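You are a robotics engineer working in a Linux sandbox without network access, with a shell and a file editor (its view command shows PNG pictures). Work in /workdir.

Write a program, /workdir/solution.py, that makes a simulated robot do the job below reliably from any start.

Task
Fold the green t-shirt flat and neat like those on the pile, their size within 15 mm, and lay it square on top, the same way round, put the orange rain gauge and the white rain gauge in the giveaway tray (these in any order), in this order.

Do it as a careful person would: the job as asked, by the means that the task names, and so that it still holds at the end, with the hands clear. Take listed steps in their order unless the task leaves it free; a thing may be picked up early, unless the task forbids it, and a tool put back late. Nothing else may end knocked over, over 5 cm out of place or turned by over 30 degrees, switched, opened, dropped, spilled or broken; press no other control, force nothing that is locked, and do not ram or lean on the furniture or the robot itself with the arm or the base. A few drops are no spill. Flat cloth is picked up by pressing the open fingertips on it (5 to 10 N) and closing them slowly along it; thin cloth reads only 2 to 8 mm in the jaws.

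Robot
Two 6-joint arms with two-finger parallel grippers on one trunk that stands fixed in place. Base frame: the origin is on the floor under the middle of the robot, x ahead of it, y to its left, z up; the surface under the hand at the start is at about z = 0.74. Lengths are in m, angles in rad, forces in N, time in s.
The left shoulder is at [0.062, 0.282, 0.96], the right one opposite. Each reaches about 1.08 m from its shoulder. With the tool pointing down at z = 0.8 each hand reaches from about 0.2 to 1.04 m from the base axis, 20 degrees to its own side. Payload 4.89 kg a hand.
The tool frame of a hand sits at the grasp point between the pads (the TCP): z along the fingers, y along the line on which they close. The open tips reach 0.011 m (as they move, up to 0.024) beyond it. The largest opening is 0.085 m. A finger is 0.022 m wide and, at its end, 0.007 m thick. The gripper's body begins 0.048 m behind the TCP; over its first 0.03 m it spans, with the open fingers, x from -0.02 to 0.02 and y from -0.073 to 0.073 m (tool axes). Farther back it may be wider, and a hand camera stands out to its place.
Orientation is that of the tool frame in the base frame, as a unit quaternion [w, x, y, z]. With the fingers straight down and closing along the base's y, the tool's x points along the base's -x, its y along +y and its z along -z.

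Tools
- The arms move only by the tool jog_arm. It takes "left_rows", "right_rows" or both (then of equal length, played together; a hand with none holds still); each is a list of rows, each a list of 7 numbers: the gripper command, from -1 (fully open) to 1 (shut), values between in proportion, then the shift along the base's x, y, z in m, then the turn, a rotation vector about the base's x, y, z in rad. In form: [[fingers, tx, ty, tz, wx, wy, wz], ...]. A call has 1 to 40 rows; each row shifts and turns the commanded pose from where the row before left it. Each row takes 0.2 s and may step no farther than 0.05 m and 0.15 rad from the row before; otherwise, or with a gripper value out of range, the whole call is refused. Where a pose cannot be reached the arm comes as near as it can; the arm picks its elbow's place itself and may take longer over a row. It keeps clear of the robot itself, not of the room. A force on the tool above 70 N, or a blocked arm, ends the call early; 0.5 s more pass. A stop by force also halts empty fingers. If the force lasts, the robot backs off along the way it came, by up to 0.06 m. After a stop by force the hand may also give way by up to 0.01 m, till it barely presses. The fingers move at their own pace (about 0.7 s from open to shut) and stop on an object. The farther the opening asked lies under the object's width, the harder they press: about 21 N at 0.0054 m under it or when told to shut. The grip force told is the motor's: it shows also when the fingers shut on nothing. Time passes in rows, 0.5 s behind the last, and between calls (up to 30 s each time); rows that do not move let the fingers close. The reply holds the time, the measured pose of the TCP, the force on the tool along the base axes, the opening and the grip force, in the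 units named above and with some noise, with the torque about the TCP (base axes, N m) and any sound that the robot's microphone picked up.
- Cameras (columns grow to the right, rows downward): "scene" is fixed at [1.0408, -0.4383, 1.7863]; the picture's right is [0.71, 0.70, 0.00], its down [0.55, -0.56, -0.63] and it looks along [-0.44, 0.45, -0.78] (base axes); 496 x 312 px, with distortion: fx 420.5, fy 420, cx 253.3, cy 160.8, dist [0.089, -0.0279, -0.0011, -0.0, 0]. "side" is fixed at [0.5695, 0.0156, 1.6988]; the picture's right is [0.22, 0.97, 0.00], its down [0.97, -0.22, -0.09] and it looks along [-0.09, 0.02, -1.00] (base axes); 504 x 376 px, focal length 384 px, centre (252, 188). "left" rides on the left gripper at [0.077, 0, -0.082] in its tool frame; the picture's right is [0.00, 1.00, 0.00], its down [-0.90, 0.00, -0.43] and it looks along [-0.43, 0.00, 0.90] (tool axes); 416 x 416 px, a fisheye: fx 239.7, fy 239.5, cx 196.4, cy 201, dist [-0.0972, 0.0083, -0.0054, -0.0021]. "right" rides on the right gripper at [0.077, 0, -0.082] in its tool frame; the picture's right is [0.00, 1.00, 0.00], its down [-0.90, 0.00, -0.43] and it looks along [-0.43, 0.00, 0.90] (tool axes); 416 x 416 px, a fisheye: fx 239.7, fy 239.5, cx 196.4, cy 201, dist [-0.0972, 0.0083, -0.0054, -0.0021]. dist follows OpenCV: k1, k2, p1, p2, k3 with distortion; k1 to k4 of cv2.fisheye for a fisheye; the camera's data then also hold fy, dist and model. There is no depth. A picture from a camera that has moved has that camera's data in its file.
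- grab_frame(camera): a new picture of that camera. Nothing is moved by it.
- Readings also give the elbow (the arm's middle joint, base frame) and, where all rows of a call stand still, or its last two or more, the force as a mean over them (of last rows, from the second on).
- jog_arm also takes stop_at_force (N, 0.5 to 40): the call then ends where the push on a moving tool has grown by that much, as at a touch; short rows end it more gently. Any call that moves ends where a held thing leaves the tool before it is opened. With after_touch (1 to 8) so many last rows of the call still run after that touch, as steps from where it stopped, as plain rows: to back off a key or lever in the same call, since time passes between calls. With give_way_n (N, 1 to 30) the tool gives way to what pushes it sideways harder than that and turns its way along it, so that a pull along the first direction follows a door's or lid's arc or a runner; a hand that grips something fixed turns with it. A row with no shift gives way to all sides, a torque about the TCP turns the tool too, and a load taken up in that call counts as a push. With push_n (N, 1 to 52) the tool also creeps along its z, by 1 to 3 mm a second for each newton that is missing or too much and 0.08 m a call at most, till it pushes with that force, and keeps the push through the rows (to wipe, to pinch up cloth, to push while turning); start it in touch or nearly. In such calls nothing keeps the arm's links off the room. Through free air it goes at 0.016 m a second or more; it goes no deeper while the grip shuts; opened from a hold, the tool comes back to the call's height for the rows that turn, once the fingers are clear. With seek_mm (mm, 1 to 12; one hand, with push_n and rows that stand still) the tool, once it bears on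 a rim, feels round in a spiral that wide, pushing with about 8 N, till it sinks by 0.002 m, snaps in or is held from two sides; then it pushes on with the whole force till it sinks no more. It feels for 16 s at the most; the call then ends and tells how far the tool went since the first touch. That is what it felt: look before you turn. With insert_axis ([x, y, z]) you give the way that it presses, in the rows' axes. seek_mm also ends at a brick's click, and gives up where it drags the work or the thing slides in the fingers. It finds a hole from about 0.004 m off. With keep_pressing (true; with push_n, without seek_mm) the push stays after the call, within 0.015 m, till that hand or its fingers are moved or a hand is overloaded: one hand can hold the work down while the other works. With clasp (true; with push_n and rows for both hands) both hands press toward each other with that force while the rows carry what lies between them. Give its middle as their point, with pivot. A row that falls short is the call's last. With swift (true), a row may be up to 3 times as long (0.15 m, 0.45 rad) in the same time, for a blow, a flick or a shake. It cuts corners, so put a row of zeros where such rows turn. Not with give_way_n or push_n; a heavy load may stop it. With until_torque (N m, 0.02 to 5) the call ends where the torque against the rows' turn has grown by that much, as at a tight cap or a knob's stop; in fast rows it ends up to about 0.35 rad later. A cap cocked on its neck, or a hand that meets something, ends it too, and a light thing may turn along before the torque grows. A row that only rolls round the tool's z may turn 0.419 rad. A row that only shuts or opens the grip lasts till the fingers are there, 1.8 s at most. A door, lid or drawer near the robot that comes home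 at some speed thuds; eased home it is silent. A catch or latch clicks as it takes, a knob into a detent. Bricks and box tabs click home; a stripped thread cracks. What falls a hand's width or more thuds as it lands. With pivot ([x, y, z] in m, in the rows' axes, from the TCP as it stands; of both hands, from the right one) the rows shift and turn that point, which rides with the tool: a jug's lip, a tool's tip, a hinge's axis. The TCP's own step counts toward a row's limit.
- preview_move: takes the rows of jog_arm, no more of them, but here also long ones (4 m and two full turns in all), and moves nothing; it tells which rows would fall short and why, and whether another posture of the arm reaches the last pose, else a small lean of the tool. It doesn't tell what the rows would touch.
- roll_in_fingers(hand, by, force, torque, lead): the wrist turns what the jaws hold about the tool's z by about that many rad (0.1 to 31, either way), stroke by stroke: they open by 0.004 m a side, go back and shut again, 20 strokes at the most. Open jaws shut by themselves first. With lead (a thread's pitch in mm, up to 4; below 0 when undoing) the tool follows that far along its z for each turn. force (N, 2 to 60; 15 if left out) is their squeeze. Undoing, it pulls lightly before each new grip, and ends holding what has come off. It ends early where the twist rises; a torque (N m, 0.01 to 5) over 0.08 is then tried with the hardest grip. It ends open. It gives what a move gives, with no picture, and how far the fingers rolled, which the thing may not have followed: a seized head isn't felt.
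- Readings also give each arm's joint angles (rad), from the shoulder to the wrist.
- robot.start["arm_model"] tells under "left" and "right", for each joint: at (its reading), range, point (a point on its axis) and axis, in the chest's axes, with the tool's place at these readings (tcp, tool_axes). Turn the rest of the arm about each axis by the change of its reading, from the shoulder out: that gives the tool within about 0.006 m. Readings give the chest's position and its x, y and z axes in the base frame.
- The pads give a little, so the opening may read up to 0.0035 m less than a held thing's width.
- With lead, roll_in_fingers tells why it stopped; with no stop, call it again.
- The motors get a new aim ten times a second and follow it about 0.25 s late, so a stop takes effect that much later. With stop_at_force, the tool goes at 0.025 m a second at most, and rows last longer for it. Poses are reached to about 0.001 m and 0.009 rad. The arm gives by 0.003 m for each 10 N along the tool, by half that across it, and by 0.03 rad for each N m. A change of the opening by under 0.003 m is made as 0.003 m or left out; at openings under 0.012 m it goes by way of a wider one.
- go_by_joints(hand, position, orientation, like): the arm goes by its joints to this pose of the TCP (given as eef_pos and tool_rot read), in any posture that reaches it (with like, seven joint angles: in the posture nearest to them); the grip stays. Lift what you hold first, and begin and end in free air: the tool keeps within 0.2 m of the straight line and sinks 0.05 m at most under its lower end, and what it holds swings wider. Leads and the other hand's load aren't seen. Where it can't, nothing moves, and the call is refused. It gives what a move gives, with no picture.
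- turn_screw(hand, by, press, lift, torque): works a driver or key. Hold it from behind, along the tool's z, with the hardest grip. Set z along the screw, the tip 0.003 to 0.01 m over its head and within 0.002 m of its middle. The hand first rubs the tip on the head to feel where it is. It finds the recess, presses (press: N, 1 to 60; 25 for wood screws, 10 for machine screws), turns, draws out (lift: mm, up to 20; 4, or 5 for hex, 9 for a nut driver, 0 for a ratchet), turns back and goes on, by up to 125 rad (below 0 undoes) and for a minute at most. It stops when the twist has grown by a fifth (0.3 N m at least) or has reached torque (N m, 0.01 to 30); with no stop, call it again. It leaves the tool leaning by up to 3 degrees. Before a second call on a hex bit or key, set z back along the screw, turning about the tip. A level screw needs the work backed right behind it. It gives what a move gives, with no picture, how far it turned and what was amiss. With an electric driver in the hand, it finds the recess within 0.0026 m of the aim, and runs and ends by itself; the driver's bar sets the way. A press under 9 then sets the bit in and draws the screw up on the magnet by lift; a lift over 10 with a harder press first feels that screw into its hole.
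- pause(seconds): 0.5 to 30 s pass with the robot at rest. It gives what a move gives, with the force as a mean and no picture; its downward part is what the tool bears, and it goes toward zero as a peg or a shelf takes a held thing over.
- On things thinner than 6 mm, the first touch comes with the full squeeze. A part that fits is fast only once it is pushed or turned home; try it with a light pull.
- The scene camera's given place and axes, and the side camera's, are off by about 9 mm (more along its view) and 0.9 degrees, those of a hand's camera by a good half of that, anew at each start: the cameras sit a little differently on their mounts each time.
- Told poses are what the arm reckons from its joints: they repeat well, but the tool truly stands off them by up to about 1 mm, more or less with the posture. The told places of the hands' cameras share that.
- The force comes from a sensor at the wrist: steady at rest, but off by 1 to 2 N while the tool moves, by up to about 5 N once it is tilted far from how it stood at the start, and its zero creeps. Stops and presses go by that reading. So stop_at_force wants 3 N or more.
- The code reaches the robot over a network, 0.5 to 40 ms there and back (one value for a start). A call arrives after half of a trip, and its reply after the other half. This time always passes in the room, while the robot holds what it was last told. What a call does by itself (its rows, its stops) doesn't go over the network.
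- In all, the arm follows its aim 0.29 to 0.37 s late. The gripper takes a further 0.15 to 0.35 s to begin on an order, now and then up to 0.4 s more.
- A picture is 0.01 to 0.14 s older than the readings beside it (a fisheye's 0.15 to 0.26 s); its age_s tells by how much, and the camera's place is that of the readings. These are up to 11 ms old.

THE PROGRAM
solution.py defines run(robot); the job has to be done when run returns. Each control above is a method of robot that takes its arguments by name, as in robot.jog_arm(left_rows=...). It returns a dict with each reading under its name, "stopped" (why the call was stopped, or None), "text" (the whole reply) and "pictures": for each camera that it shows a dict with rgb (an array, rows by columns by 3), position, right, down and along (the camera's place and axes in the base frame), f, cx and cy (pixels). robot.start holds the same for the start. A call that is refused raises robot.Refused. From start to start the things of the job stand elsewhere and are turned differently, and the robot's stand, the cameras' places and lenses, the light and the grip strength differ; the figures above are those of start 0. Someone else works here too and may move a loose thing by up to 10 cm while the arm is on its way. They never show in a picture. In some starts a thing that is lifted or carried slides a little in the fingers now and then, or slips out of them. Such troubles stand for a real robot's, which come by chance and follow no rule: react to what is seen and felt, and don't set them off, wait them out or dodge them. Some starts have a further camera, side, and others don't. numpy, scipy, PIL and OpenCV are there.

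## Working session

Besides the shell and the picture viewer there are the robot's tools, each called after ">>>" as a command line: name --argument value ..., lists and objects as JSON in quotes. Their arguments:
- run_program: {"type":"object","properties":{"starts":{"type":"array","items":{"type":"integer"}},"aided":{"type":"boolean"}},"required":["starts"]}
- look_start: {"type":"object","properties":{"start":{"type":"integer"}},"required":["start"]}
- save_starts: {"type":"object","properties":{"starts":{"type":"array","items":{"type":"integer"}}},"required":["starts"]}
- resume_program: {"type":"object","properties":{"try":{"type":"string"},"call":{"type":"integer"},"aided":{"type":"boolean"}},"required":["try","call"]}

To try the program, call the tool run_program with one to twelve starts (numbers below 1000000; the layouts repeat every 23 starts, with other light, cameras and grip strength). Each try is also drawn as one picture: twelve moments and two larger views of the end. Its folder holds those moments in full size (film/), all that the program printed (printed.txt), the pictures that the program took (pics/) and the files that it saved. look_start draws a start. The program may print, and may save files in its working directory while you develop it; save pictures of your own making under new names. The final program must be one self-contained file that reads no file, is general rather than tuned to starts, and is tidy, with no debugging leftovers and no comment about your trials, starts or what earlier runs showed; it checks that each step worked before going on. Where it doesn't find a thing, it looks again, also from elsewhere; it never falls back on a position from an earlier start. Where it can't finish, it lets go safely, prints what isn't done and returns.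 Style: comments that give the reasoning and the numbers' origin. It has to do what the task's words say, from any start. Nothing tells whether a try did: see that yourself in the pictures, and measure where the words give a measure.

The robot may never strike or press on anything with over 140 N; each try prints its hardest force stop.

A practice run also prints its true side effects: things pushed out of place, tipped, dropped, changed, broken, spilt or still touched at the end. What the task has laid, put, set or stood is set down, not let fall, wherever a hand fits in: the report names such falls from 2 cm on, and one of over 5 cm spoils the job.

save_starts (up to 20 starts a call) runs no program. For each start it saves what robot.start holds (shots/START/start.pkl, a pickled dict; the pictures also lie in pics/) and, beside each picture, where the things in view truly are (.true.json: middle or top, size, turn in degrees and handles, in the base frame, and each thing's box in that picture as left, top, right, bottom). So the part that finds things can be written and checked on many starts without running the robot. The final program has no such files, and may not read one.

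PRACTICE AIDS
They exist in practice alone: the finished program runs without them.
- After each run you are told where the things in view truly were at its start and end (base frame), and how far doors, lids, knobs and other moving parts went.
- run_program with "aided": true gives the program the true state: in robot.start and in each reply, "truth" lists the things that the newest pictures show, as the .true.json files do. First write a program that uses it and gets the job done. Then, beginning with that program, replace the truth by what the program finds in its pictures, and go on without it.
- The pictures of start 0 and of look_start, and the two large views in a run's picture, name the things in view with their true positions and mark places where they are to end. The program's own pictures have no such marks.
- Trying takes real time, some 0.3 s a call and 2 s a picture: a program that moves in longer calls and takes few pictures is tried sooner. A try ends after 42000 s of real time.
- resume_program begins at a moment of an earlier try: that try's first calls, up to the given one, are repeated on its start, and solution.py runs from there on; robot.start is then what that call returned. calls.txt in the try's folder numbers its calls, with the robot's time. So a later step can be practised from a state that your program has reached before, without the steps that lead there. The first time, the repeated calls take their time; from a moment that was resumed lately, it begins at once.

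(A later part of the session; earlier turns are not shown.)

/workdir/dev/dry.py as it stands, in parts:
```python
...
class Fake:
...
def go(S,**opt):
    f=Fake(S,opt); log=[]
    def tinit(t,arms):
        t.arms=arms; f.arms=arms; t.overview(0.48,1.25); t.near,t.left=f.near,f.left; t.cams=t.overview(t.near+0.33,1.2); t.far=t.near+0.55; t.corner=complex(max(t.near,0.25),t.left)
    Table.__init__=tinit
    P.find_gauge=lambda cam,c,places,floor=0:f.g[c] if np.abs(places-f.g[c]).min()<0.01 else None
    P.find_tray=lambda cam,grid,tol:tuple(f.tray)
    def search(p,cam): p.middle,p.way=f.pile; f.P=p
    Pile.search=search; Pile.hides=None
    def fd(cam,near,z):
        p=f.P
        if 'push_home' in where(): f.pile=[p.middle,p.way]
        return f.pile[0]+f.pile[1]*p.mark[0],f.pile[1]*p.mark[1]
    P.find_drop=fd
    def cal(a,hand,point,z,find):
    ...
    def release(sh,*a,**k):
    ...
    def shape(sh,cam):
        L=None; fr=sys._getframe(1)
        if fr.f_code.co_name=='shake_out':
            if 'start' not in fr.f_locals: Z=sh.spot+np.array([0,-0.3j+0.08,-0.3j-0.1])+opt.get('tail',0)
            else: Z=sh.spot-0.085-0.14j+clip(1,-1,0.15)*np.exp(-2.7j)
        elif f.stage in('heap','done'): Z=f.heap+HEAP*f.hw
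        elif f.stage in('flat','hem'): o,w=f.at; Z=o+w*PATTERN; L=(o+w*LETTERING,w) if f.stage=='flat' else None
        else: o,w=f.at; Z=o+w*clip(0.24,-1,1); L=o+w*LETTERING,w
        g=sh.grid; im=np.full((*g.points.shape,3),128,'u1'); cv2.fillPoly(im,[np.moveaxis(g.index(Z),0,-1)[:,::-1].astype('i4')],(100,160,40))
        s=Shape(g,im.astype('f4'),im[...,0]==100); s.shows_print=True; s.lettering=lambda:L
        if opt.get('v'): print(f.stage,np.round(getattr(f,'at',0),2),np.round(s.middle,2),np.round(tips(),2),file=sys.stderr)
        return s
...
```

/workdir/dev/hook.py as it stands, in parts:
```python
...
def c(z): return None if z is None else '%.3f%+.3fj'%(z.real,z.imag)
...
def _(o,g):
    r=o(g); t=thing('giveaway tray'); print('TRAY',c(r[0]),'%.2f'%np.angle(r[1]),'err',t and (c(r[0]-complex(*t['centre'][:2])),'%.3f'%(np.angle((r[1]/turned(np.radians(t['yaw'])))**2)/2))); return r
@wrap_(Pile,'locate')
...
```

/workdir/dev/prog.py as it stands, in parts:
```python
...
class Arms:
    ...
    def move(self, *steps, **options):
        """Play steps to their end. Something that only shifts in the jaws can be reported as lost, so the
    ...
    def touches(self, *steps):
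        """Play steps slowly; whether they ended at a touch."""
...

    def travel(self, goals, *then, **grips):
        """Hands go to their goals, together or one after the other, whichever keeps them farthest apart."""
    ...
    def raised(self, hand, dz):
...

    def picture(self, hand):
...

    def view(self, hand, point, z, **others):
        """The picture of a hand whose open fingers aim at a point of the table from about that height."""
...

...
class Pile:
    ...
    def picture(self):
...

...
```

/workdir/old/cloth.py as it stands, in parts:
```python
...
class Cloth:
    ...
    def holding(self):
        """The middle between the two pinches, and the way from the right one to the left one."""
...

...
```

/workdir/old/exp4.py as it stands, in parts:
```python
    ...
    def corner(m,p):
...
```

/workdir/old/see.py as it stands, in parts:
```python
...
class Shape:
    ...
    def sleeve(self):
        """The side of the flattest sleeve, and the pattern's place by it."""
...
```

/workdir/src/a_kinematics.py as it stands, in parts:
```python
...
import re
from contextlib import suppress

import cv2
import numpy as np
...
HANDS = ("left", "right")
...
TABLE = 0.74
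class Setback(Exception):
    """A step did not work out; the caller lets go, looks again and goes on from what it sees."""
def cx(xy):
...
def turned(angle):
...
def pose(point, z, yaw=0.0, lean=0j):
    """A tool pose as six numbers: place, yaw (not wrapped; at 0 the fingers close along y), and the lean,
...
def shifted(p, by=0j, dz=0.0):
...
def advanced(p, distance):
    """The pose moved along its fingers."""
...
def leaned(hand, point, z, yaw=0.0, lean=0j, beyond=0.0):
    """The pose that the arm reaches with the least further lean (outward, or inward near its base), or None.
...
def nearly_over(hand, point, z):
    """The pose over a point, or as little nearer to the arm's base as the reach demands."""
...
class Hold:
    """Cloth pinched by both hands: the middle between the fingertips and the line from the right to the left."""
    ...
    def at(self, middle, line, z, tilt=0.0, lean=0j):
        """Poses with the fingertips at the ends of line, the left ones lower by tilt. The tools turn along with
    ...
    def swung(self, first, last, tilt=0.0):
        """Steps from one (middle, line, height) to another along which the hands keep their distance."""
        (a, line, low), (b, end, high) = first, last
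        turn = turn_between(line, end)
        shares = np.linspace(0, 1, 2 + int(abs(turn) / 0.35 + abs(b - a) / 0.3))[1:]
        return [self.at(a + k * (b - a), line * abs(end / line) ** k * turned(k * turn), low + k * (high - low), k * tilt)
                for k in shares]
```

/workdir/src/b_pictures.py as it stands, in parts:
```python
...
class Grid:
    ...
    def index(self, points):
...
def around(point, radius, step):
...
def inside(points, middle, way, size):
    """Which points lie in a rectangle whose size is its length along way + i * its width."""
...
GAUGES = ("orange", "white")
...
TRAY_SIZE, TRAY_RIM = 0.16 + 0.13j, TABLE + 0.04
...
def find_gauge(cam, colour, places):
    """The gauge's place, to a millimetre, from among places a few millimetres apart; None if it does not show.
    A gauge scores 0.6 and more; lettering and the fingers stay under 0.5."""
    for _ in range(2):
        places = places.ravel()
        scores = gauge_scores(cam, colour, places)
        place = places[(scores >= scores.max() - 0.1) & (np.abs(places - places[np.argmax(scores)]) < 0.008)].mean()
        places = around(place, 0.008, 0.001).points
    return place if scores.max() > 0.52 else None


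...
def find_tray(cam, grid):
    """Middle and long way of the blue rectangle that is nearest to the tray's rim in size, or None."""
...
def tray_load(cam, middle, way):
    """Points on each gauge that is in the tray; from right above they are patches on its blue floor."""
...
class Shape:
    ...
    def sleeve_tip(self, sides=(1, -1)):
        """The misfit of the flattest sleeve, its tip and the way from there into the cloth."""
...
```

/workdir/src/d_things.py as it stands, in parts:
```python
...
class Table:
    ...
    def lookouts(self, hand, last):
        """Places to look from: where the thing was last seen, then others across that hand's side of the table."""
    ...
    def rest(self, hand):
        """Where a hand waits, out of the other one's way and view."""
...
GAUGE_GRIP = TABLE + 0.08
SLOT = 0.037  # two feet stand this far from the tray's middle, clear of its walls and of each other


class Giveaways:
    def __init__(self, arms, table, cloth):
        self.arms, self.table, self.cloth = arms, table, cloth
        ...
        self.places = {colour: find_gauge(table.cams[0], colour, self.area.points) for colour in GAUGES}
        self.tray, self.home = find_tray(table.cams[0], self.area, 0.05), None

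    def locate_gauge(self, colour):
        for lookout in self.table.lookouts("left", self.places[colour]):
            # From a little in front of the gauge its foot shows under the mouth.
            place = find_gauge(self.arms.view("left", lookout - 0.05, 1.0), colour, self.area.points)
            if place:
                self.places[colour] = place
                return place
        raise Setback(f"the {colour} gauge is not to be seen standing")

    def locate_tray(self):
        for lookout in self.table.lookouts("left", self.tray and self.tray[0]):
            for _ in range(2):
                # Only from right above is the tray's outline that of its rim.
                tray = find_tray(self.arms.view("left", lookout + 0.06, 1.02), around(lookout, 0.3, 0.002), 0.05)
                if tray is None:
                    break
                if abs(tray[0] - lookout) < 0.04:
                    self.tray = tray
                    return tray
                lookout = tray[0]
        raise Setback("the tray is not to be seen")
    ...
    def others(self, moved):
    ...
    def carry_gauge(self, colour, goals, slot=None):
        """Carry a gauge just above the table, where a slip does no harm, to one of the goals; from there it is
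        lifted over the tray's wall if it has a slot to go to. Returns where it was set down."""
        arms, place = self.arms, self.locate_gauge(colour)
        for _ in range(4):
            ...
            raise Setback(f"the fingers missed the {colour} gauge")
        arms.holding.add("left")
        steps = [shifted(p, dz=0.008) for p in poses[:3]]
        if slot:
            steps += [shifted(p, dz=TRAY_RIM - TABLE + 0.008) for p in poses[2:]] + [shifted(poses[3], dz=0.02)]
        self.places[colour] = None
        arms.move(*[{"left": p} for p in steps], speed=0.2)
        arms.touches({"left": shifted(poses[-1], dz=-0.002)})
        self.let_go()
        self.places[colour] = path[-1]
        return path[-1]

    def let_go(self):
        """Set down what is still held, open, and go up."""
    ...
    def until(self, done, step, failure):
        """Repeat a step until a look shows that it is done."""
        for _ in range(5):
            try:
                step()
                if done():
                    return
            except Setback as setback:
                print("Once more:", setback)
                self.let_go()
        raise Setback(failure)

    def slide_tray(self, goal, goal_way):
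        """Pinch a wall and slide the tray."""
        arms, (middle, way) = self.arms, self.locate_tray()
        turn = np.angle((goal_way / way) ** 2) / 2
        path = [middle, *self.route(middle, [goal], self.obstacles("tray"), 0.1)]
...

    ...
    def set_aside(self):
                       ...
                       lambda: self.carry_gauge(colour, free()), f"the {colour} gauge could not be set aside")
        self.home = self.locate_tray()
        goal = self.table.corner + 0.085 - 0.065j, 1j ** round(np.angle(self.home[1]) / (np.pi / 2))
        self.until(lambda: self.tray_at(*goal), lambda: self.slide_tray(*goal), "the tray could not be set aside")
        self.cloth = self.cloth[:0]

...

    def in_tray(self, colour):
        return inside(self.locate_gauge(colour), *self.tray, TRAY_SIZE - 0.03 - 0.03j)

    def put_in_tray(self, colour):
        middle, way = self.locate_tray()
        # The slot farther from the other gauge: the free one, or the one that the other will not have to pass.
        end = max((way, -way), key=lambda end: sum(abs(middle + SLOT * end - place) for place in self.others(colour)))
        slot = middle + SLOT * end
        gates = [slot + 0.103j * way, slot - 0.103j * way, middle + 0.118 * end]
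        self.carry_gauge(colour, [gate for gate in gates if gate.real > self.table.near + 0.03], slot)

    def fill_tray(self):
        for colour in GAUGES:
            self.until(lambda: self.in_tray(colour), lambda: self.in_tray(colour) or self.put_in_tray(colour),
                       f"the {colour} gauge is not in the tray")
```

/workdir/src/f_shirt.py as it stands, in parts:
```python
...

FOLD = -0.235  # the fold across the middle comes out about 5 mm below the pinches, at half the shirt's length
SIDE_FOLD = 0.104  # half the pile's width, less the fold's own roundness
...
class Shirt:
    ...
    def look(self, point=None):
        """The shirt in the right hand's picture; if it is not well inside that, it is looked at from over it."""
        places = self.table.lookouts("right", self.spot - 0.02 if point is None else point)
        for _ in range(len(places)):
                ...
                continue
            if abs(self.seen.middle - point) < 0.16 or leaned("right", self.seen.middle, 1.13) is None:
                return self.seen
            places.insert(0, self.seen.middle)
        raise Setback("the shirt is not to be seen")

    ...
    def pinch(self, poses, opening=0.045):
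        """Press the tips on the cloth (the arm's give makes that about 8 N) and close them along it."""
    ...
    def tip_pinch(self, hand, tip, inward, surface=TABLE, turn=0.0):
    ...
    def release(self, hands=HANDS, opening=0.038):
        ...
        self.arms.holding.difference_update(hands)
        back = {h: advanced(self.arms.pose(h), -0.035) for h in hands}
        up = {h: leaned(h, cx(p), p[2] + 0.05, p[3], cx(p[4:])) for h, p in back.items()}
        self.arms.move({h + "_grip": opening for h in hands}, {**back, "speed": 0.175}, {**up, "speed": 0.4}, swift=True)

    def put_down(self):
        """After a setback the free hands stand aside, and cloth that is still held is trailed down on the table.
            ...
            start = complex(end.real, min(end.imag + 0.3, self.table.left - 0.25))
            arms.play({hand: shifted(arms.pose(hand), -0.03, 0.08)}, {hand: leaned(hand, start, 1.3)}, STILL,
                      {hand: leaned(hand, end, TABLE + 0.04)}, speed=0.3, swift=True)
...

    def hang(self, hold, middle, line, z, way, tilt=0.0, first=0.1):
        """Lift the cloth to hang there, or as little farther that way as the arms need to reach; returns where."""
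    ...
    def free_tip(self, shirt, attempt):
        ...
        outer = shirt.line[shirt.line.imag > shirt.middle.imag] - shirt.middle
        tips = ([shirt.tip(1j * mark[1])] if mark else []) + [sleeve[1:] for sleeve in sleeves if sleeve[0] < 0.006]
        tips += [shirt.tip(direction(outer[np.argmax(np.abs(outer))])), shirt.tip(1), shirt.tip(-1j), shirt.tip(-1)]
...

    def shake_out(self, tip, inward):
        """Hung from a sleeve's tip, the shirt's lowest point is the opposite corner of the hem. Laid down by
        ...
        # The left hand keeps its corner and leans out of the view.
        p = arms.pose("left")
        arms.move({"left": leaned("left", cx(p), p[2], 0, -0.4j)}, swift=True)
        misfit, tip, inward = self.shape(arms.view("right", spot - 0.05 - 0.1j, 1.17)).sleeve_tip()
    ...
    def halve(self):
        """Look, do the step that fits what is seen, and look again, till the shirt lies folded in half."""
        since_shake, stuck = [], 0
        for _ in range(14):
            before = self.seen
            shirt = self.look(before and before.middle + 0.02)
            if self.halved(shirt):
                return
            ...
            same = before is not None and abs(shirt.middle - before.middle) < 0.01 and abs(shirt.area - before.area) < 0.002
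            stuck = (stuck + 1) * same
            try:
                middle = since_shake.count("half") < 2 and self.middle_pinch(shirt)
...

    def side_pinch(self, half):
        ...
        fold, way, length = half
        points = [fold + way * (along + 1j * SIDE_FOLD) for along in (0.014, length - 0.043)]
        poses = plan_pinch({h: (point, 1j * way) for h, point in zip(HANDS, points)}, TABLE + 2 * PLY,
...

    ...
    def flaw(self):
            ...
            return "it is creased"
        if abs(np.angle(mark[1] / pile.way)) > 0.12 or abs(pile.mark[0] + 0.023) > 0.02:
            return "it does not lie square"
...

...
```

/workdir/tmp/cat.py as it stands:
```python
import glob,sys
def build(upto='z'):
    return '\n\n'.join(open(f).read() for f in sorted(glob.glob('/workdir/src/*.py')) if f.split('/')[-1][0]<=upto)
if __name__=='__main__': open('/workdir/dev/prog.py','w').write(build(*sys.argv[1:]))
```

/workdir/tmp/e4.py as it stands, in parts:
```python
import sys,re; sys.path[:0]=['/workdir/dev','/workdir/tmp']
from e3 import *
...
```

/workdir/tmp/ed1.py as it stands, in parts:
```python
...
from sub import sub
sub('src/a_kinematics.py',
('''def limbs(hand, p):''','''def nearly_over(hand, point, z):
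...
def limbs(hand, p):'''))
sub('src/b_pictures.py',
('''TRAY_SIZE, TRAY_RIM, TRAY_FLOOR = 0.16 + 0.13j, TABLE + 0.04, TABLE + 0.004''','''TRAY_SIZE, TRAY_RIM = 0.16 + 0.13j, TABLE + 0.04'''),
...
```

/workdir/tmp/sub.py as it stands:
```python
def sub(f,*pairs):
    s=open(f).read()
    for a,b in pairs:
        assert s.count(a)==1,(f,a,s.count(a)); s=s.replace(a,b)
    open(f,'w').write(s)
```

```bash
cd /workdir && cat > tmp/ed2.py <<'EOF'
import sys; sys.path[:0]=['/workdir/tmp']
from sub import sub
sub('src/b_pictures.py',('''    A gauge scores 0.6 and more; lettering and the fingers stay under 0.5."""''','''    A gauge in plain view scores 0.6 and more; other things seldom reach 0.5."""'''))
sub('src/d_things.py',
('''SLOT = 0.037  # two feet stand this far from the tray's middle, clear of its walls and of each other
''','''# Places for a foot in the tray, from its middle: two that are clear of the walls and of each other, and the corners.
SLOTS = np.array([0.037, -0.037, 0.046 + 0.03j, 0.046 - 0.03j, -0.046 + 0.03j, -0.046 - 0.03j])
'''),
('''        self.tray, self.home = find_tray(table.cams[0], self.area, 0.05), None
''','''        self.tray, self.home, self.load = find_tray(table.cams[0], self.area), None, {}
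'''),
('''        for lookout in self.table.lookouts("left", self.places[colour]):
            # From a little in front of the gauge its foot shows under the mouth.
            place = find_gauge(self.arms.view("left", lookout - 0.05, 1.0), colour, self.area.points)
            if place:
                self.places[colour] = place
                return place
        raise Setback(f"the {colour} gauge is not to be seen standing")

    def locate_tray(self):
        for lookout in self.table.lookouts("left", self.tray and self.tray[0]):
            for _ in range(2):
                # Only from right above is the tray's outline that of its rim.
                tray = find_tray(self.arms.view("left", lookout + 0.06, 1.02), around(lookout, 0.3, 0.002), 0.05)
                if tray is None:
                    break
                if abs(tray[0] - lookout) < 0.04:
                    self.tray = tray
                    return tray
''','''        """Whatever is sighted from afar is confirmed from close by, or from the side if something stands before it."""
        for lookout in self.table.lookouts("left", self.places[colour]):
            place = lookout
            # From a little in front of the gauge its foot shows under the mouth.
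            for offset in (-0.05, -0.05, 0.03 - 0.11j):
                seen = find_gauge(self.arms.view("left", place + offset, 1.0), colour, self.area.points)
                if seen and abs(seen - place) < 0.03:
                    self.places[colour] = seen
                    return seen
                place = seen or place
                if place == lookout:
                    break
        raise Setback(f"the {colour} gauge is not to be seen standing")

    def locate_tray(self):
        for lookout in self.table.lookouts("left", self.tray and self.tray[0]):
            for _ in range(2):
                # Only from right above is the tray's outline that of its rim.
                cam = self.arms.view("left", lookout + 0.06, 1.02)
                tray = find_tray(cam, around(lookout, 0.3, 0.002))
                if tray is None:
                    break
                if abs(tray[0] - lookout) < 0.04:
                    self.tray, self.load = tray, tray_load(cam, *tray)
                    self.places.update({colour: points.mean() for colour, points in self.load.items()})
                    return tray
'''),
('''        steps = [shifted(p, dz=0.008) for p in poses[:3]]
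        if slot:
            steps += [shifted(p, dz=TRAY_RIM - TABLE + 0.008) for p in poses[2:]] + [shifted(poses[3], dz=0.02)]
        self.places[colour] = None
        arms.move(*[{"left": p} for p in steps], speed=0.2)
        arms.touches({"left": shifted(poses[-1], dz=-0.002)})
        self.let_go()
        self.places[colour] = path[-1]
        return path[-1]
''','''        low = [{"left": shifted(p, dz=0.008)} for p in poses[:3]]
        high = [{"left": shifted(p, dz=TRAY_RIM - TABLE + 0.011)} for p in poses]
        self.places[colour] = None
        arms.move(*low, *(high[2:] if slot else ()), speed=0.2)
        arms.touches({"left": shifted(poses[-1], dz=-0.002)})
        if arms.pose("left")[2] > GAUGE_GRIP + 0.032:
            arms.move(*high[::-1], speed=0.2)
            raise Setback(f"the {colour} gauge came down on the tray's wall")
        self.let_go()
        self.places[colour] = path[-1]
'''),
('''lifted over the tray's wall if it has a slot to go to. Returns where it was set down."""''','''lifted over the tray's wall if it has a slot to go to."""'''),
('''        """Repeat a step until a look shows that it is done."""
        for _ in range(5):
            try:
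                step()
                if done():
                    return
            except Setback as setback:
''','''        """Repeat a step until a look shows that it is done."""
        for tries_left in range(7, -1, -1):
            try:
                if done():
                    return
                if tries_left:
                    step()
            except Setback as setback:
'''),
('''        """Pinch a wall and slide the tray."""
        arms, (middle, way) = self.arms, self.locate_tray()
''','''        """Pinch a wall and slide the tray. Its home is where it is first taken from."""
        arms, (middle, way) = self.arms, self.tray
'''),
('''        arms.holding.add("left")
        arms.move({"left_grip": 0}, *[{"left": shifted(p, dz=0.001)} for p in poses[1:]], {"left": poses[2]}, speed=0.2)
''','''        arms.holding.add("left")
        arms.move({"left_grip": 0})
        self.home = self.home or self.tray
        arms.move(*[{"left": shifted(p, dz=0.001)} for p in poses[1:]], {"left": poses[2]}, speed=0.2)
'''),
('''        self.home = self.locate_tray()
        goal = self.table.corner + 0.085 - 0.065j, 1j ** round(np.angle(self.home[1]) / (np.pi / 2))
''','''        goal = self.table.corner + 0.085 - 0.065j, 1j ** round(np.angle(self.tray[1]) / (np.pi / 2))
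'''))
s=open('src/d_things.py').read()
s=s[:s.index('    def in_tray(self')]+'''    def put_in_tray(self, colour):
        """Into a free slot; of two, into the one that the other gauge will not have to pass."""
        middle, way = self.tray

        def worth(slot):
            room = min((np.abs(points - middle - way * slot).min() for points in self.load.values()), default=1)
            return min(room, 0.03), not slot.imag, sum(abs(middle + way * slot - place) for place in self.others(colour))
        slot = max(SLOTS, key=worth)
        # Before the tray's wall, with 14 mm to spare for the foot.
        gates = middle + way * np.array([slot.real + 0.103j, slot.real - 0.103j, 0.118 * np.sign(slot.real)])
        self.carry_gauge(colour, gates[gates.real > self.table.near + 0.03], middle + way * slot)

    def fill_tray(self):
        """Each look into the tray tells what is still missing; after a setback the other gauge has its turn."""
        turns = cycle(GAUGES)

        def full():
            self.locate_tray()
            return len(self.load) == len(GAUGES)
        self.until(full, lambda: self.put_in_tray(next(colour for colour in turns if colour not in self.load)),
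                   "not both gauges are in the tray")
'''
open('src/d_things.py','w').write(s)
sub('src/a_kinematics.py',('from contextlib import suppress\n','from contextlib import suppress\nfrom itertools import cycle\n'))

s=open('src/f_shirt.py').read()
a,b=s.index('    def shake_out(self'),s.index('        p = arms.pose("left")\n        hold = Hold({"left": p, **')
s=s[:a]+'''    def lay_by_diagonal(self, tip, inward):
        """Hung from one corner, the shirt's lowest point is the opposite one. Laid down by these two, it shows a third.
        The left hand keeps its corner. Returns the shirt as it then lies."""
        arms, spot = self.arms, self.spot
        if self.tip_pinch("right", tip, inward) is None:
            arms.travel({"right": self.table.rest("right")})
            self.pinch(self.tip_pinch("left", tip, inward))
            self.put_down()
            tip, inward = self.look().tip(-1j)
        self.pinch(self.tip_pinch("right", tip, inward))

        def right(y, z):
            return {"right": nearly_over("right", spot - 0.02 + 1j * y, z)}
        # The diagonal is 0.55 long: the shirt hangs clear, and is then trailed down with its tail toward the left hand.
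        arms.move({"right": arms.raised("right", 0.08)}, {**right(0.1, 1.36), "speed": 0.4}, {"time": 0.6},
                  right(0, 1.25), right(-0.26, 1.165),
                  {**right(-0.4, 0.98), "left": leaned("left", spot + 0.03 + 0.08j, TABLE, beyond=0.36)},
                  STILL, speed=0.3, swift=True)
        tip, inward = self.shape(arms.picture("left")).tip(1j)
        if tip.imag < spot.imag - 0.14:
            raise Setback("the shirt hung short, so it was not held by a corner")
        self.pinch(self.tip_pinch("left", tip, inward))
        hold = Hold({h: pose(cx(arms.pose(h)), TABLE) for h in HANDS})
        start = self.hang(hold, spot - 0.15 - 0.05j, 0.42j, 1.117, -1)
        arms.move(STILL, hold.at(start, 0.42j, 1.057), {**hold.at(start + 0.33, 0.42j, TABLE + 0.027), "speed": 0.25})
        self.release(["right"])
        # The left hand leans out of the view.
        p = arms.pose("left")
        arms.move({"left": leaned("left", cx(p), p[2], 0, -0.4j)}, swift=True)
        return self.shape(arms.view("right", spot - 0.05 - 0.1j, 1.17))

    def shake_out(self, tip, inward):
        """Held by a sleeve and the hem's corner on the same side, the shirt falls open. It is laid by one diagonal
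        after another till that sleeve lies free beside the left hand with the print up."""
        arms, spot = self.arms, self.spot
        for _ in range(4):
            shirt = self.lay_by_diagonal(tip, inward)
            misfit, tip, inward = shirt.sleeve_tip()
            if misfit < 0.012 and shirt.shows_print and tip.imag > spot.imag - 0.05:
                break
            if misfit > 0.008:
                tip, inward = shirt.tip(-1)
            self.release(["left"])
            arms.travel({"left": self.table.rest("left")})
        else:
            raise Setback("no free sleeve shows beside the hem")
'''+s[b:]
open('src/f_shirt.py','w').write(s)
sub('src/f_shirt.py',
('FOLD = -0.235  # the fold across the middle comes out about 5 mm below the pinches, at half the shirt\'s length',
 'FOLD = -0.232  # the fold across the middle comes out about 5 mm below the pinches, at half the shirt\'s length'),
('''            if abs(self.seen.middle - point) < 0.16 or leaned("right", self.seen.middle, 1.13) is None:''','''            if abs(self.seen.middle + 0.02 - point) < 0.07:'''),
('''            places.insert(0, self.seen.middle)
''','''            places.insert(0, self.seen.middle + 0.02)
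'''),
('''        places = self.table.lookouts("right", self.spot - 0.02 if point is None else point)''','''        places = self.table.lookouts("right", self.spot if point is None else point)'''),
('''if sleeve[0] < 0.006]''','''if sleeve[0] < 0.007]'''),
('''{hand: leaned(hand, start, 1.3)}''','''{hand: nearly_over(hand, start, 1.3)}'''),
('''        since_shake, stuck = [], 0
        for _ in range(14):
            before = self.seen
            shirt = self.look(before and before.middle + 0.02)
''','''        since_shake, stuck, before = [], 0, None
        for _ in range(14):
            shirt = self.look(None if before else self.seen.middle + 0.02)
'''),
('''            stuck = (stuck + 1) * same
''','''            stuck, before = (stuck + 1) * same, shirt
'''))
EOF
python tmp/ed2.py && python tmp/cat.py && python - <<'EOF'
import sys; sys.path[:0]=['/workdir/tmp']
from sub import sub
sub('/workdir/dev/dry.py',
("P.find_gauge=lambda cam,c,places,floor=0:","P.tray_load=lambda cam,m,w:{c:g+0.024*turned(np.arange(20)) for c,g in f.g.items() if inside(g,m,w,TRAY_SIZE)}\n    P.find_gauge=lambda cam,c,places:"),
("P.find_tray=lambda cam,grid,tol:","P.find_tray=lambda cam,grid:"),
("if fr.f_code.co_name=='shake_out':","if fr.f_code.co_name=='lay_by_diagonal':"),
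("t.near,t.left=f.near,f.left;","t.near,t.left=f.near+opt.get('dn',0),f.left+opt.get('dl',0);"),
("s.shows_print=True;","s.shows_print=not(fr.f_code.co_name=='lay_by_diagonal' and 'start' in fr.f_locals and opt.pop('again',0));"))
sub('/workdir/dev/hook.py',("print('TRAY',c(r[0]),","print('TRAY',{k:len(v)*4 for k,v in g.load.items()},c(r[0]),"))
EOF
python dev/dry.py 2>&1 | cut -c1-250
```

```text
0 | 0.4 | OK | t=210 calls=129 pics=63 cpu=1 | end 0.006 0.00 | pile 0.65 -0.53 0.40 -> 0.64 -0.31 -0.10
1 | 0.3 | OK | t=209 calls=128 pics=62 cpu=1 | end 0.000 -0.00 | pile 0.51 -0.61 -0.07 -> 0.52 -0.41 -0.40
2 | 0.55 | OK | t=217 calls=129 pics=63 cpu=1 | end 0.000 -0.00 | pile 0.86 -0.69 -0.47 -> 0.85 -0.25 -0.40
3 | 0.4 | OK | t=214 calls=129 pics=63 cpu=1 | end 0.010 0.00 | pile 0.64 -0.70 0.45 -> 0.62 -0.36 -0.30
4 | 0.4 | OK | t=218 calls=133 pics=64 cpu=1 | end 0.002 -0.00 | pile 0.69 -0.65 -0.33 -> 0.68 -0.35 -0.40
5 | 0.6 | OK | t=219 calls=133 pics=64 cpu=2 | end 0.000 0.00 | pile 0.93 -0.56 -0.05 -> 0.86 -0.24 -0.40
6 | 0.25 | OK | t=203 calls=124 pics=61 cpu=2 | end 0.010 0.00 | pile 0.48 -0.56 -0.12 -> 0.48 -0.44 -0.40
7 | 0.3 | OK | t=212 calls=128 pics=62 cpu=2 | end 0.010 0.00 | pile 0.60 -0.58 -0.35 -> 0.62 -0.38 -0.40
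8 | 0.2 | OK | t=208 calls=128 pics=62 cpu=2 | end 0.008 -0.00 | pile 0.47 -0.72 0.40 -> 0.46 -0.42 -0.30
9 | 0.35 | OK | t=212 calls=129 pics=63 cpu=2 | end 0.004 0.00 | pile 0.57 -0.65 0.28 -> 0.57 -0.37 -0.30
10 | 0.2 | OK | t=202 calls=122 pics=59 cpu=1 | end 0.000 -0.07 | pile 0.47 -0.32 0.37 -> 0.46 -0.23 0.10
11 | 0.4 | OK | t=207 calls=128 pics=62 cpu=1 | end 0.001 0.00 | pile 0.68 -0.50 0.37 -> 0.66 -0.30 -0.10
12 | 0.45 | OK | t=213 calls=129 pics=63 cpu=1 | end 0.000 0.00 | pile 0.63 -0.78 0.00 -> 0.63 -0.38 -0.40
13 | 0.4 | OK | t=207 calls=128 pics=62 cpu=1 | end 0.001 0.00 | pile 0.65 -0.49 -0.26 -> 0.64 -0.37 -0.40
14 | 0.25 | OK | t=210 calls=128 pics=62 cpu=1 | end 0.003 -0.00 | pile 0.50 -0.65 0.38 -> 0.48 -0.39 -0.20
15 | 0.4 | OK | t=210 calls=128 pics=62 cpu=1 | end 0.000 -0.03 | pile 0.68 -0.47 0.49 -> 0.64 -0.29 -0.00
16 | 0.25 | OK | t=202 calls=123 pics=60 cpu=1 | end 0.015 -0.00 | pile 0.54 -0.50 -0.38 -> 0.54 -0.42 -0.40
17 | 0.25 | OK | t=213 calls=129 pics=63 cpu=1 | end 0.003 0.00 | pile 0.57 -0.77 -0.19 -> 0.60 -0.39 -0.40
18 | 0.25 | OK | t=210 calls=128 pics=62 cpu=1 | end 0.003 0.00 | pile 0.44 -0.55 0.14 -> 0.46 -0.39 -0.20
19 | 0.65 | OK | t=216 calls=129 pics=63 cpu=2 | end 0.001 0.00 | pile 0.93 -0.69 0.33 -> 0.87 -0.21 -0.30
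20 | 0.6 | OK | t=212 calls=129 pics=63 cpu=2 | end 0.005 0.00 | pile 0.93 -0.37 -0.12 -> 0.86 -0.25 -0.40
21 | 0.35 | OK | t=211 calls=128 pics=62 cpu=2 | end 0.000 0.00 | pile 0.54 -0.67 0.14 -> 0.55 -0.41 -0.40
22 | 0.55 | OK | t=223 calls=133 pics=64 cpu=2 | end 0.002 -0.00 | pile 0.80 -0.72 -0.33 -> 0.81 -0.28 -0.40
```

```bash
cd /workdir && python - <<'EOF'
import sys; sys.path[:0]=['/workdir/tmp']
from sub import sub
sub('src/f_shirt.py',("FOLD = -0.232  # the fold across the middle comes out about 5 mm below the pinches, at half the shirt's length","FOLD = -0.229  # the fold across the middle comes out 9 mm below the pinches, at half the shirt's length"),
("(0.014, length - 0.043)","(0.014, length - 0.046)"),("abs(pile.mark[0] + 0.023) > 0.02","abs(pile.mark[0] + 0.029) > 0.02"))
EOF
python tmp/cat.py; (for o in "dn=0.006 dl=0.006 again=1 tail=0.05+0.05j" "dn=-0.006 dl=-0.006 hem=1 tail=-0.05-0.1j" ; do echo == $o; python dev/dry.py $o 2>&1 | grep -v "| OK | t=[0-9]* calls=[0-9]* pics=[0-9]* cpu=[0-9]* | end [-0-9. ]* | pile [^|]*$" | cut -c1-250; done) 
```

```text
== dn=0.006 dl=0.006 again=1 tail=0.05+0.05j
       unreach -1.0 halve:1362>fold_half:1333>release:1161
       unreach -1.0 halve:1362>fold_half:1333>release:1161
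== dn=-0.006 dl=-0.006 hem=1 tail=-0.05-0.1j
       gap 0.009 halve:1365>lay_by_hem:1291>hang:1188
       gap 0.018 halve:1365>lay_by_hem:1291>hang:1188
       gap 0.022 halve:1365>lay_by_hem:1291>hang:1188
```

```bash
cd /workdir && python dev/dry.py flaw=1 2>&1 | cut -c1-330 | grep -v "| OK | t=[0-9]* calls=[0-9]* pics=[0-9]* cpu=[0-9]* | end [-0-9. ]* | pile [^|]*| pile [^|]*$"; cat solution.py
```

```text
       pile -0.075 take_off_pile:1458>pinch:1144>travel:621
       pile 0.005 take_off_pile:1458>pinch:1144>travel:621
       pile -0.0 take_off_pile:1458>pinch:1144>travel:621
       pile -0.075 take_off_pile:1458>pinch:1144>travel:621
       pile -0.075 take_off_pile:1458>pinch:1144>travel:621
import sys; sys.path.insert(0,'/workdir/dev')
import hook
def run(robot): hook.go(robot,clock=330)
```

```bash
cd /workdir && ls runs | tail -3 && grep -n "^FOLD" src/f_shirt.py; cat tmp/d1.py; python dev/dry.py 5 19 20 dn=0.006 dl=0.006 | cut -c1-200;  python dev/dry.py 2 5 19 20 22 hem=1 | cut -c1-200
```

```text
021_start3
021_start5
021_start8
4:FOLD = -0.229  # the fold across the middle comes out 9 mm below the pinches, at half the shirt's length
import sys; sys.path.insert(0,'/workdir/dev')
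from dry import *
np.set_printoptions(precision=2,suppress=True,linewidth=200)
key=sys.argv[1]; PL=Arms.play
def play(a,*steps,**k):
    w=where()
    if key in w:
        print(w,file=sys.stderr); now={h:a.pose(h) for h in HANDS}
        for s in steps:
            new={h:s.get(h,now[h]) for h in HANDS}
            if all(v is not None for v in new.values()): print('   ',new['left'],new['right'],'%.3f'%least_gap([now,new]),file=sys.stderr)
            else: print('   ',new,file=sys.stderr)
            now=new
    return PL(a,*steps,**k)
Arms.play=play
opt=dict((a.split('=')[0],eval(a.split('=')[1])) for a in sys.argv[2:] if '=' in a)
for S in [x for x in sys.argv[2:] if '=' not in x]: go(int(S),**opt)
5 | 0.6 | OK | t=220 calls=133 pics=64 cpu=2 | end 0.000 0.00 | pile 0.93 -0.56 -0.05 -> 0.87 -0.24 -0.40
19 | 0.65 | OK | t=215 calls=129 pics=63 cpu=2 | end 0.000 -0.00 | pile 0.93 -0.69 0.33 -> 0.86 -0.25 -0.40
20 | 0.6 | OK | t=212 calls=129 pics=63 cpu=2 | end 0.004 0.00 | pile 0.93 -0.37 -0.12 -> 0.87 -0.21 -0.30
2 | 0.55 | OK | t=229 calls=134 pics=64 cpu=2 | end 0.000 0.00 | pile 0.86 -0.69 -0.47 -> 0.85 -0.25 -0.40
5 | 0.6 | OK | t=232 calls=138 pics=65 cpu=2 | end 0.000 0.00 | pile 0.93 -0.56 -0.05 -> 0.86 -0.24 -0.40
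       gap 0.009 halve:1365>lay_by_hem:1291>hang:1188
19 | 0.65 | OK | t=227 calls=134 pics=64 cpu=2 | end 0.001 0.00 | pile 0.93 -0.69 0.33 -> 0.87 -0.21 -0.30
       gap 0.003 halve:1365>lay_by_hem:1291>hang:1188
20 | 0.6 | OK | t=225 calls=134 pics=64 cpu=2 | end 0.005 0.00 | pile 0.93 -0.37 -0.12 -> 0.86 -0.25 -0.40
       gap 0.02 halve:1365>lay_by_hem:1291>hang:1188
22 | 0.55 | OK | t=235 calls=138 pics=65 cpu=2 | end 0.002 -0.00 | pile 0.80 -0.72 -0.33 -> 0.81 -0.28 -0.40
```

```bash
cd /workdir && python tmp/d1.py lay_by_hem 19 hem=1 2>&1 | cut -c1-200; python dev/dry.py 2 5 19 20 22 12 dn=0.006 dl=0.006 again=1 tail=0.05+0.05j | cut -c1-150; python tmp/d1.py fold_half 19 dn=0.006 dl=0.006 again=1 tail=0.05+0.05j 2>&1 | cut -c1-200
```

```text
halve:1365>lay_by_hem:1287>pinch:1144>travel:621
    [1.01 0.18 0.84 0.   0.34 0.  ] [0.72 0.18 0.84 0.   0.17 0.  ] 0.037
    [1.01 0.18 0.78 0.   0.34 0.  ] [0.72 0.18 0.78 0.   0.17 0.  ] 0.055
    [1.01 0.18 0.76 0.   0.34 0.  ] [0.72 0.18 0.76 0.   0.17 0.  ] 0.055
    [1.01 0.18 0.76 0.   0.34 0.  ] [0.72 0.18 0.76 0.   0.17 0.  ] 0.055
halve:1365>lay_by_hem:1291>hang:1188
    [ 1.    0.13  0.86  0.    0.39 -0.01] [0.71 0.13 0.86 0.   0.17 0.  ] 0.045
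    [ 0.96 -0.08  1.25  0.    1.13 -0.47] [ 0.68 -0.09  1.26  0.    0.17  0.16] 0.003
    [ 0.96 -0.08  1.25  0.    1.13 -0.47] [ 0.68 -0.09  1.26  0.    0.17  0.16] 0.034
halve:1365>lay_by_hem:1292>drag_down:1195
    [ 0.96 -0.08  1.06  0.    0.71 -0.31] [ 0.68 -0.09  1.06  0.    0.17  0.16] 0.027
    [0.97 0.16 0.81 0.   0.34 0.  ] [0.68 0.16 0.81 0.   0.17 0.  ] 0.033
    [0.97 0.23 0.77 0.   0.34 0.  ] [0.68 0.23 0.77 0.   0.17 0.  ] 0.052
halve:1365>lay_by_hem:1293>release:1161
    [0.97 0.23 0.77 0.   0.34 0.  ] [0.68 0.23 0.77 0.   0.17 0.  ] 0.052
    [0.96 0.23 0.81 0.   0.34 0.  ] [0.67 0.23 0.81 0.   0.17 0.  ] 0.052
    [0.96 0.23 0.86 0.   0.34 0.  ] [0.67 0.23 0.86 0.   0.17 0.  ] 0.051
19 | 0.65 | OK | t=227 calls=134 pics=64 cpu=2 | end 0.001 0.00 | pile 0.93 -0.69 0.33 -> 0.87 -0.21 -0.30
       gap 0.003 halve:1365>lay_by_hem:1291>hang:1188
2 | 0.55 | OK | t=240 calls=139 pics=65 cpu=2 | end 0.000 0.00 | pile 0.86 -0.69 -0.47 -> 0.86 -0.25 -0.40
       unreach -1.0 halve:1362>fold_half:1333>release:1161
5 | 0.6 | OK | t=243 calls=143 pics=66 cpu=2 | end 0.000 0.00 | pile 0.93 -0.56 -0.05 -> 0.87 -0.24 -0.40
19 | 0.65 | OK | t=238 calls=139 pics=65 cpu=2 | end 0.000 0.00 | pile 0.93 -0.69 0.33 -> 0.86 -0.25 -0.40
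20 | 0.6 | OK | t=235 calls=139 pics=65 cpu=2 | end 0.004 0.00 | pile 0.93 -0.37 -0.12 -> 0.87 -0.21 -0.30
22 | 0.55 | OK | t=239 calls=139 pics=65 cpu=2 | end 0.002 -0.00 | pile 0.80 -0.72 -0.33 -> 0.78 -0.30 -0.40
       unreach -1.0 halve:1362>fold_half:1333>release:1161
12 | 0.45 | OK | t=237 calls=139 pics=65 cpu=2 | end 0.000 0.00 | pile 0.63 -0.78 0.00 -> 0.64 -0.38 -0.40
halve:1362>fold_half:1326>pinch:1144>travel:621
    [ 0.99 -0.03  0.84 -0.4   0.6  -0.25] [ 0.74 -0.04  0.84  0.    0.34  0.  ] 0.029
    [ 0.99 -0.03  0.78 -0.4   0.6  -0.25] [ 0.74 -0.04  0.78  0.    0.34  0.  ] 0.029
    [ 0.99 -0.03  0.76 -0.4   0.6  -0.25] [ 0.74 -0.04  0.76  0.    0.34  0.  ] 0.029
    [ 0.99 -0.03  0.76 -0.4   0.6  -0.25] [ 0.74 -0.04  0.76  0.    0.34  0.  ] 0.029
halve:1362>fold_half:1331>hang:1188
    [ 0.98 -0.06  0.96 -0.4   0.6  -0.33] [ 0.73 -0.06  0.96  0.    0.34  0.08] 0.030
    [ 0.94 -0.14  1.04 -0.4   0.69 -0.45] [ 0.68 -0.16  1.04  0.    0.34  0.16] 0.041
    [ 0.94 -0.14  1.04 -0.4   0.69 -0.45] [ 0.68 -0.16  1.04  0.    0.34  0.16] 0.055
halve:1362>fold_half:1332>drag_down:1195
    [ 0.94 -0.15  0.99 -0.4   0.69 -0.37] [ 0.68 -0.16  0.99  0.    0.34  0.08] 0.036
    [ 0.94  0.14  0.81 -0.4   0.47 -0.59] [ 0.68  0.14  0.81  0.    0.34 -0.5 ] 0.037
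    [ 0.94  0.21  0.77 -0.4   0.47 -0.59] [ 0.68  0.21  0.77  0.    0.38 -0.47] 0.043
halve:1362>fold_half:1333>release:1161
    [ 0.94  0.21  0.77 -0.4   0.47 -0.59] [ 0.68  0.21  0.77  0.    0.38 -0.47] 0.045
    [ 0.93  0.23  0.79 -0.4   0.47 -0.59] [ 0.67  0.22  0.8   0.    0.38 -0.47] 0.043
    [ 0.93  0.23  0.84 -0.4   0.47 -0.59] [ 0.67  0.22  0.85  0.    0.42 -0.44] 0.043
19 | 0.65 | OK | t=238 calls=139 pics=65 cpu=2 | end 0.000 0.00 | pile 0.93 -0.69 0.33 -> 0.86 -0.25 -0.40
```

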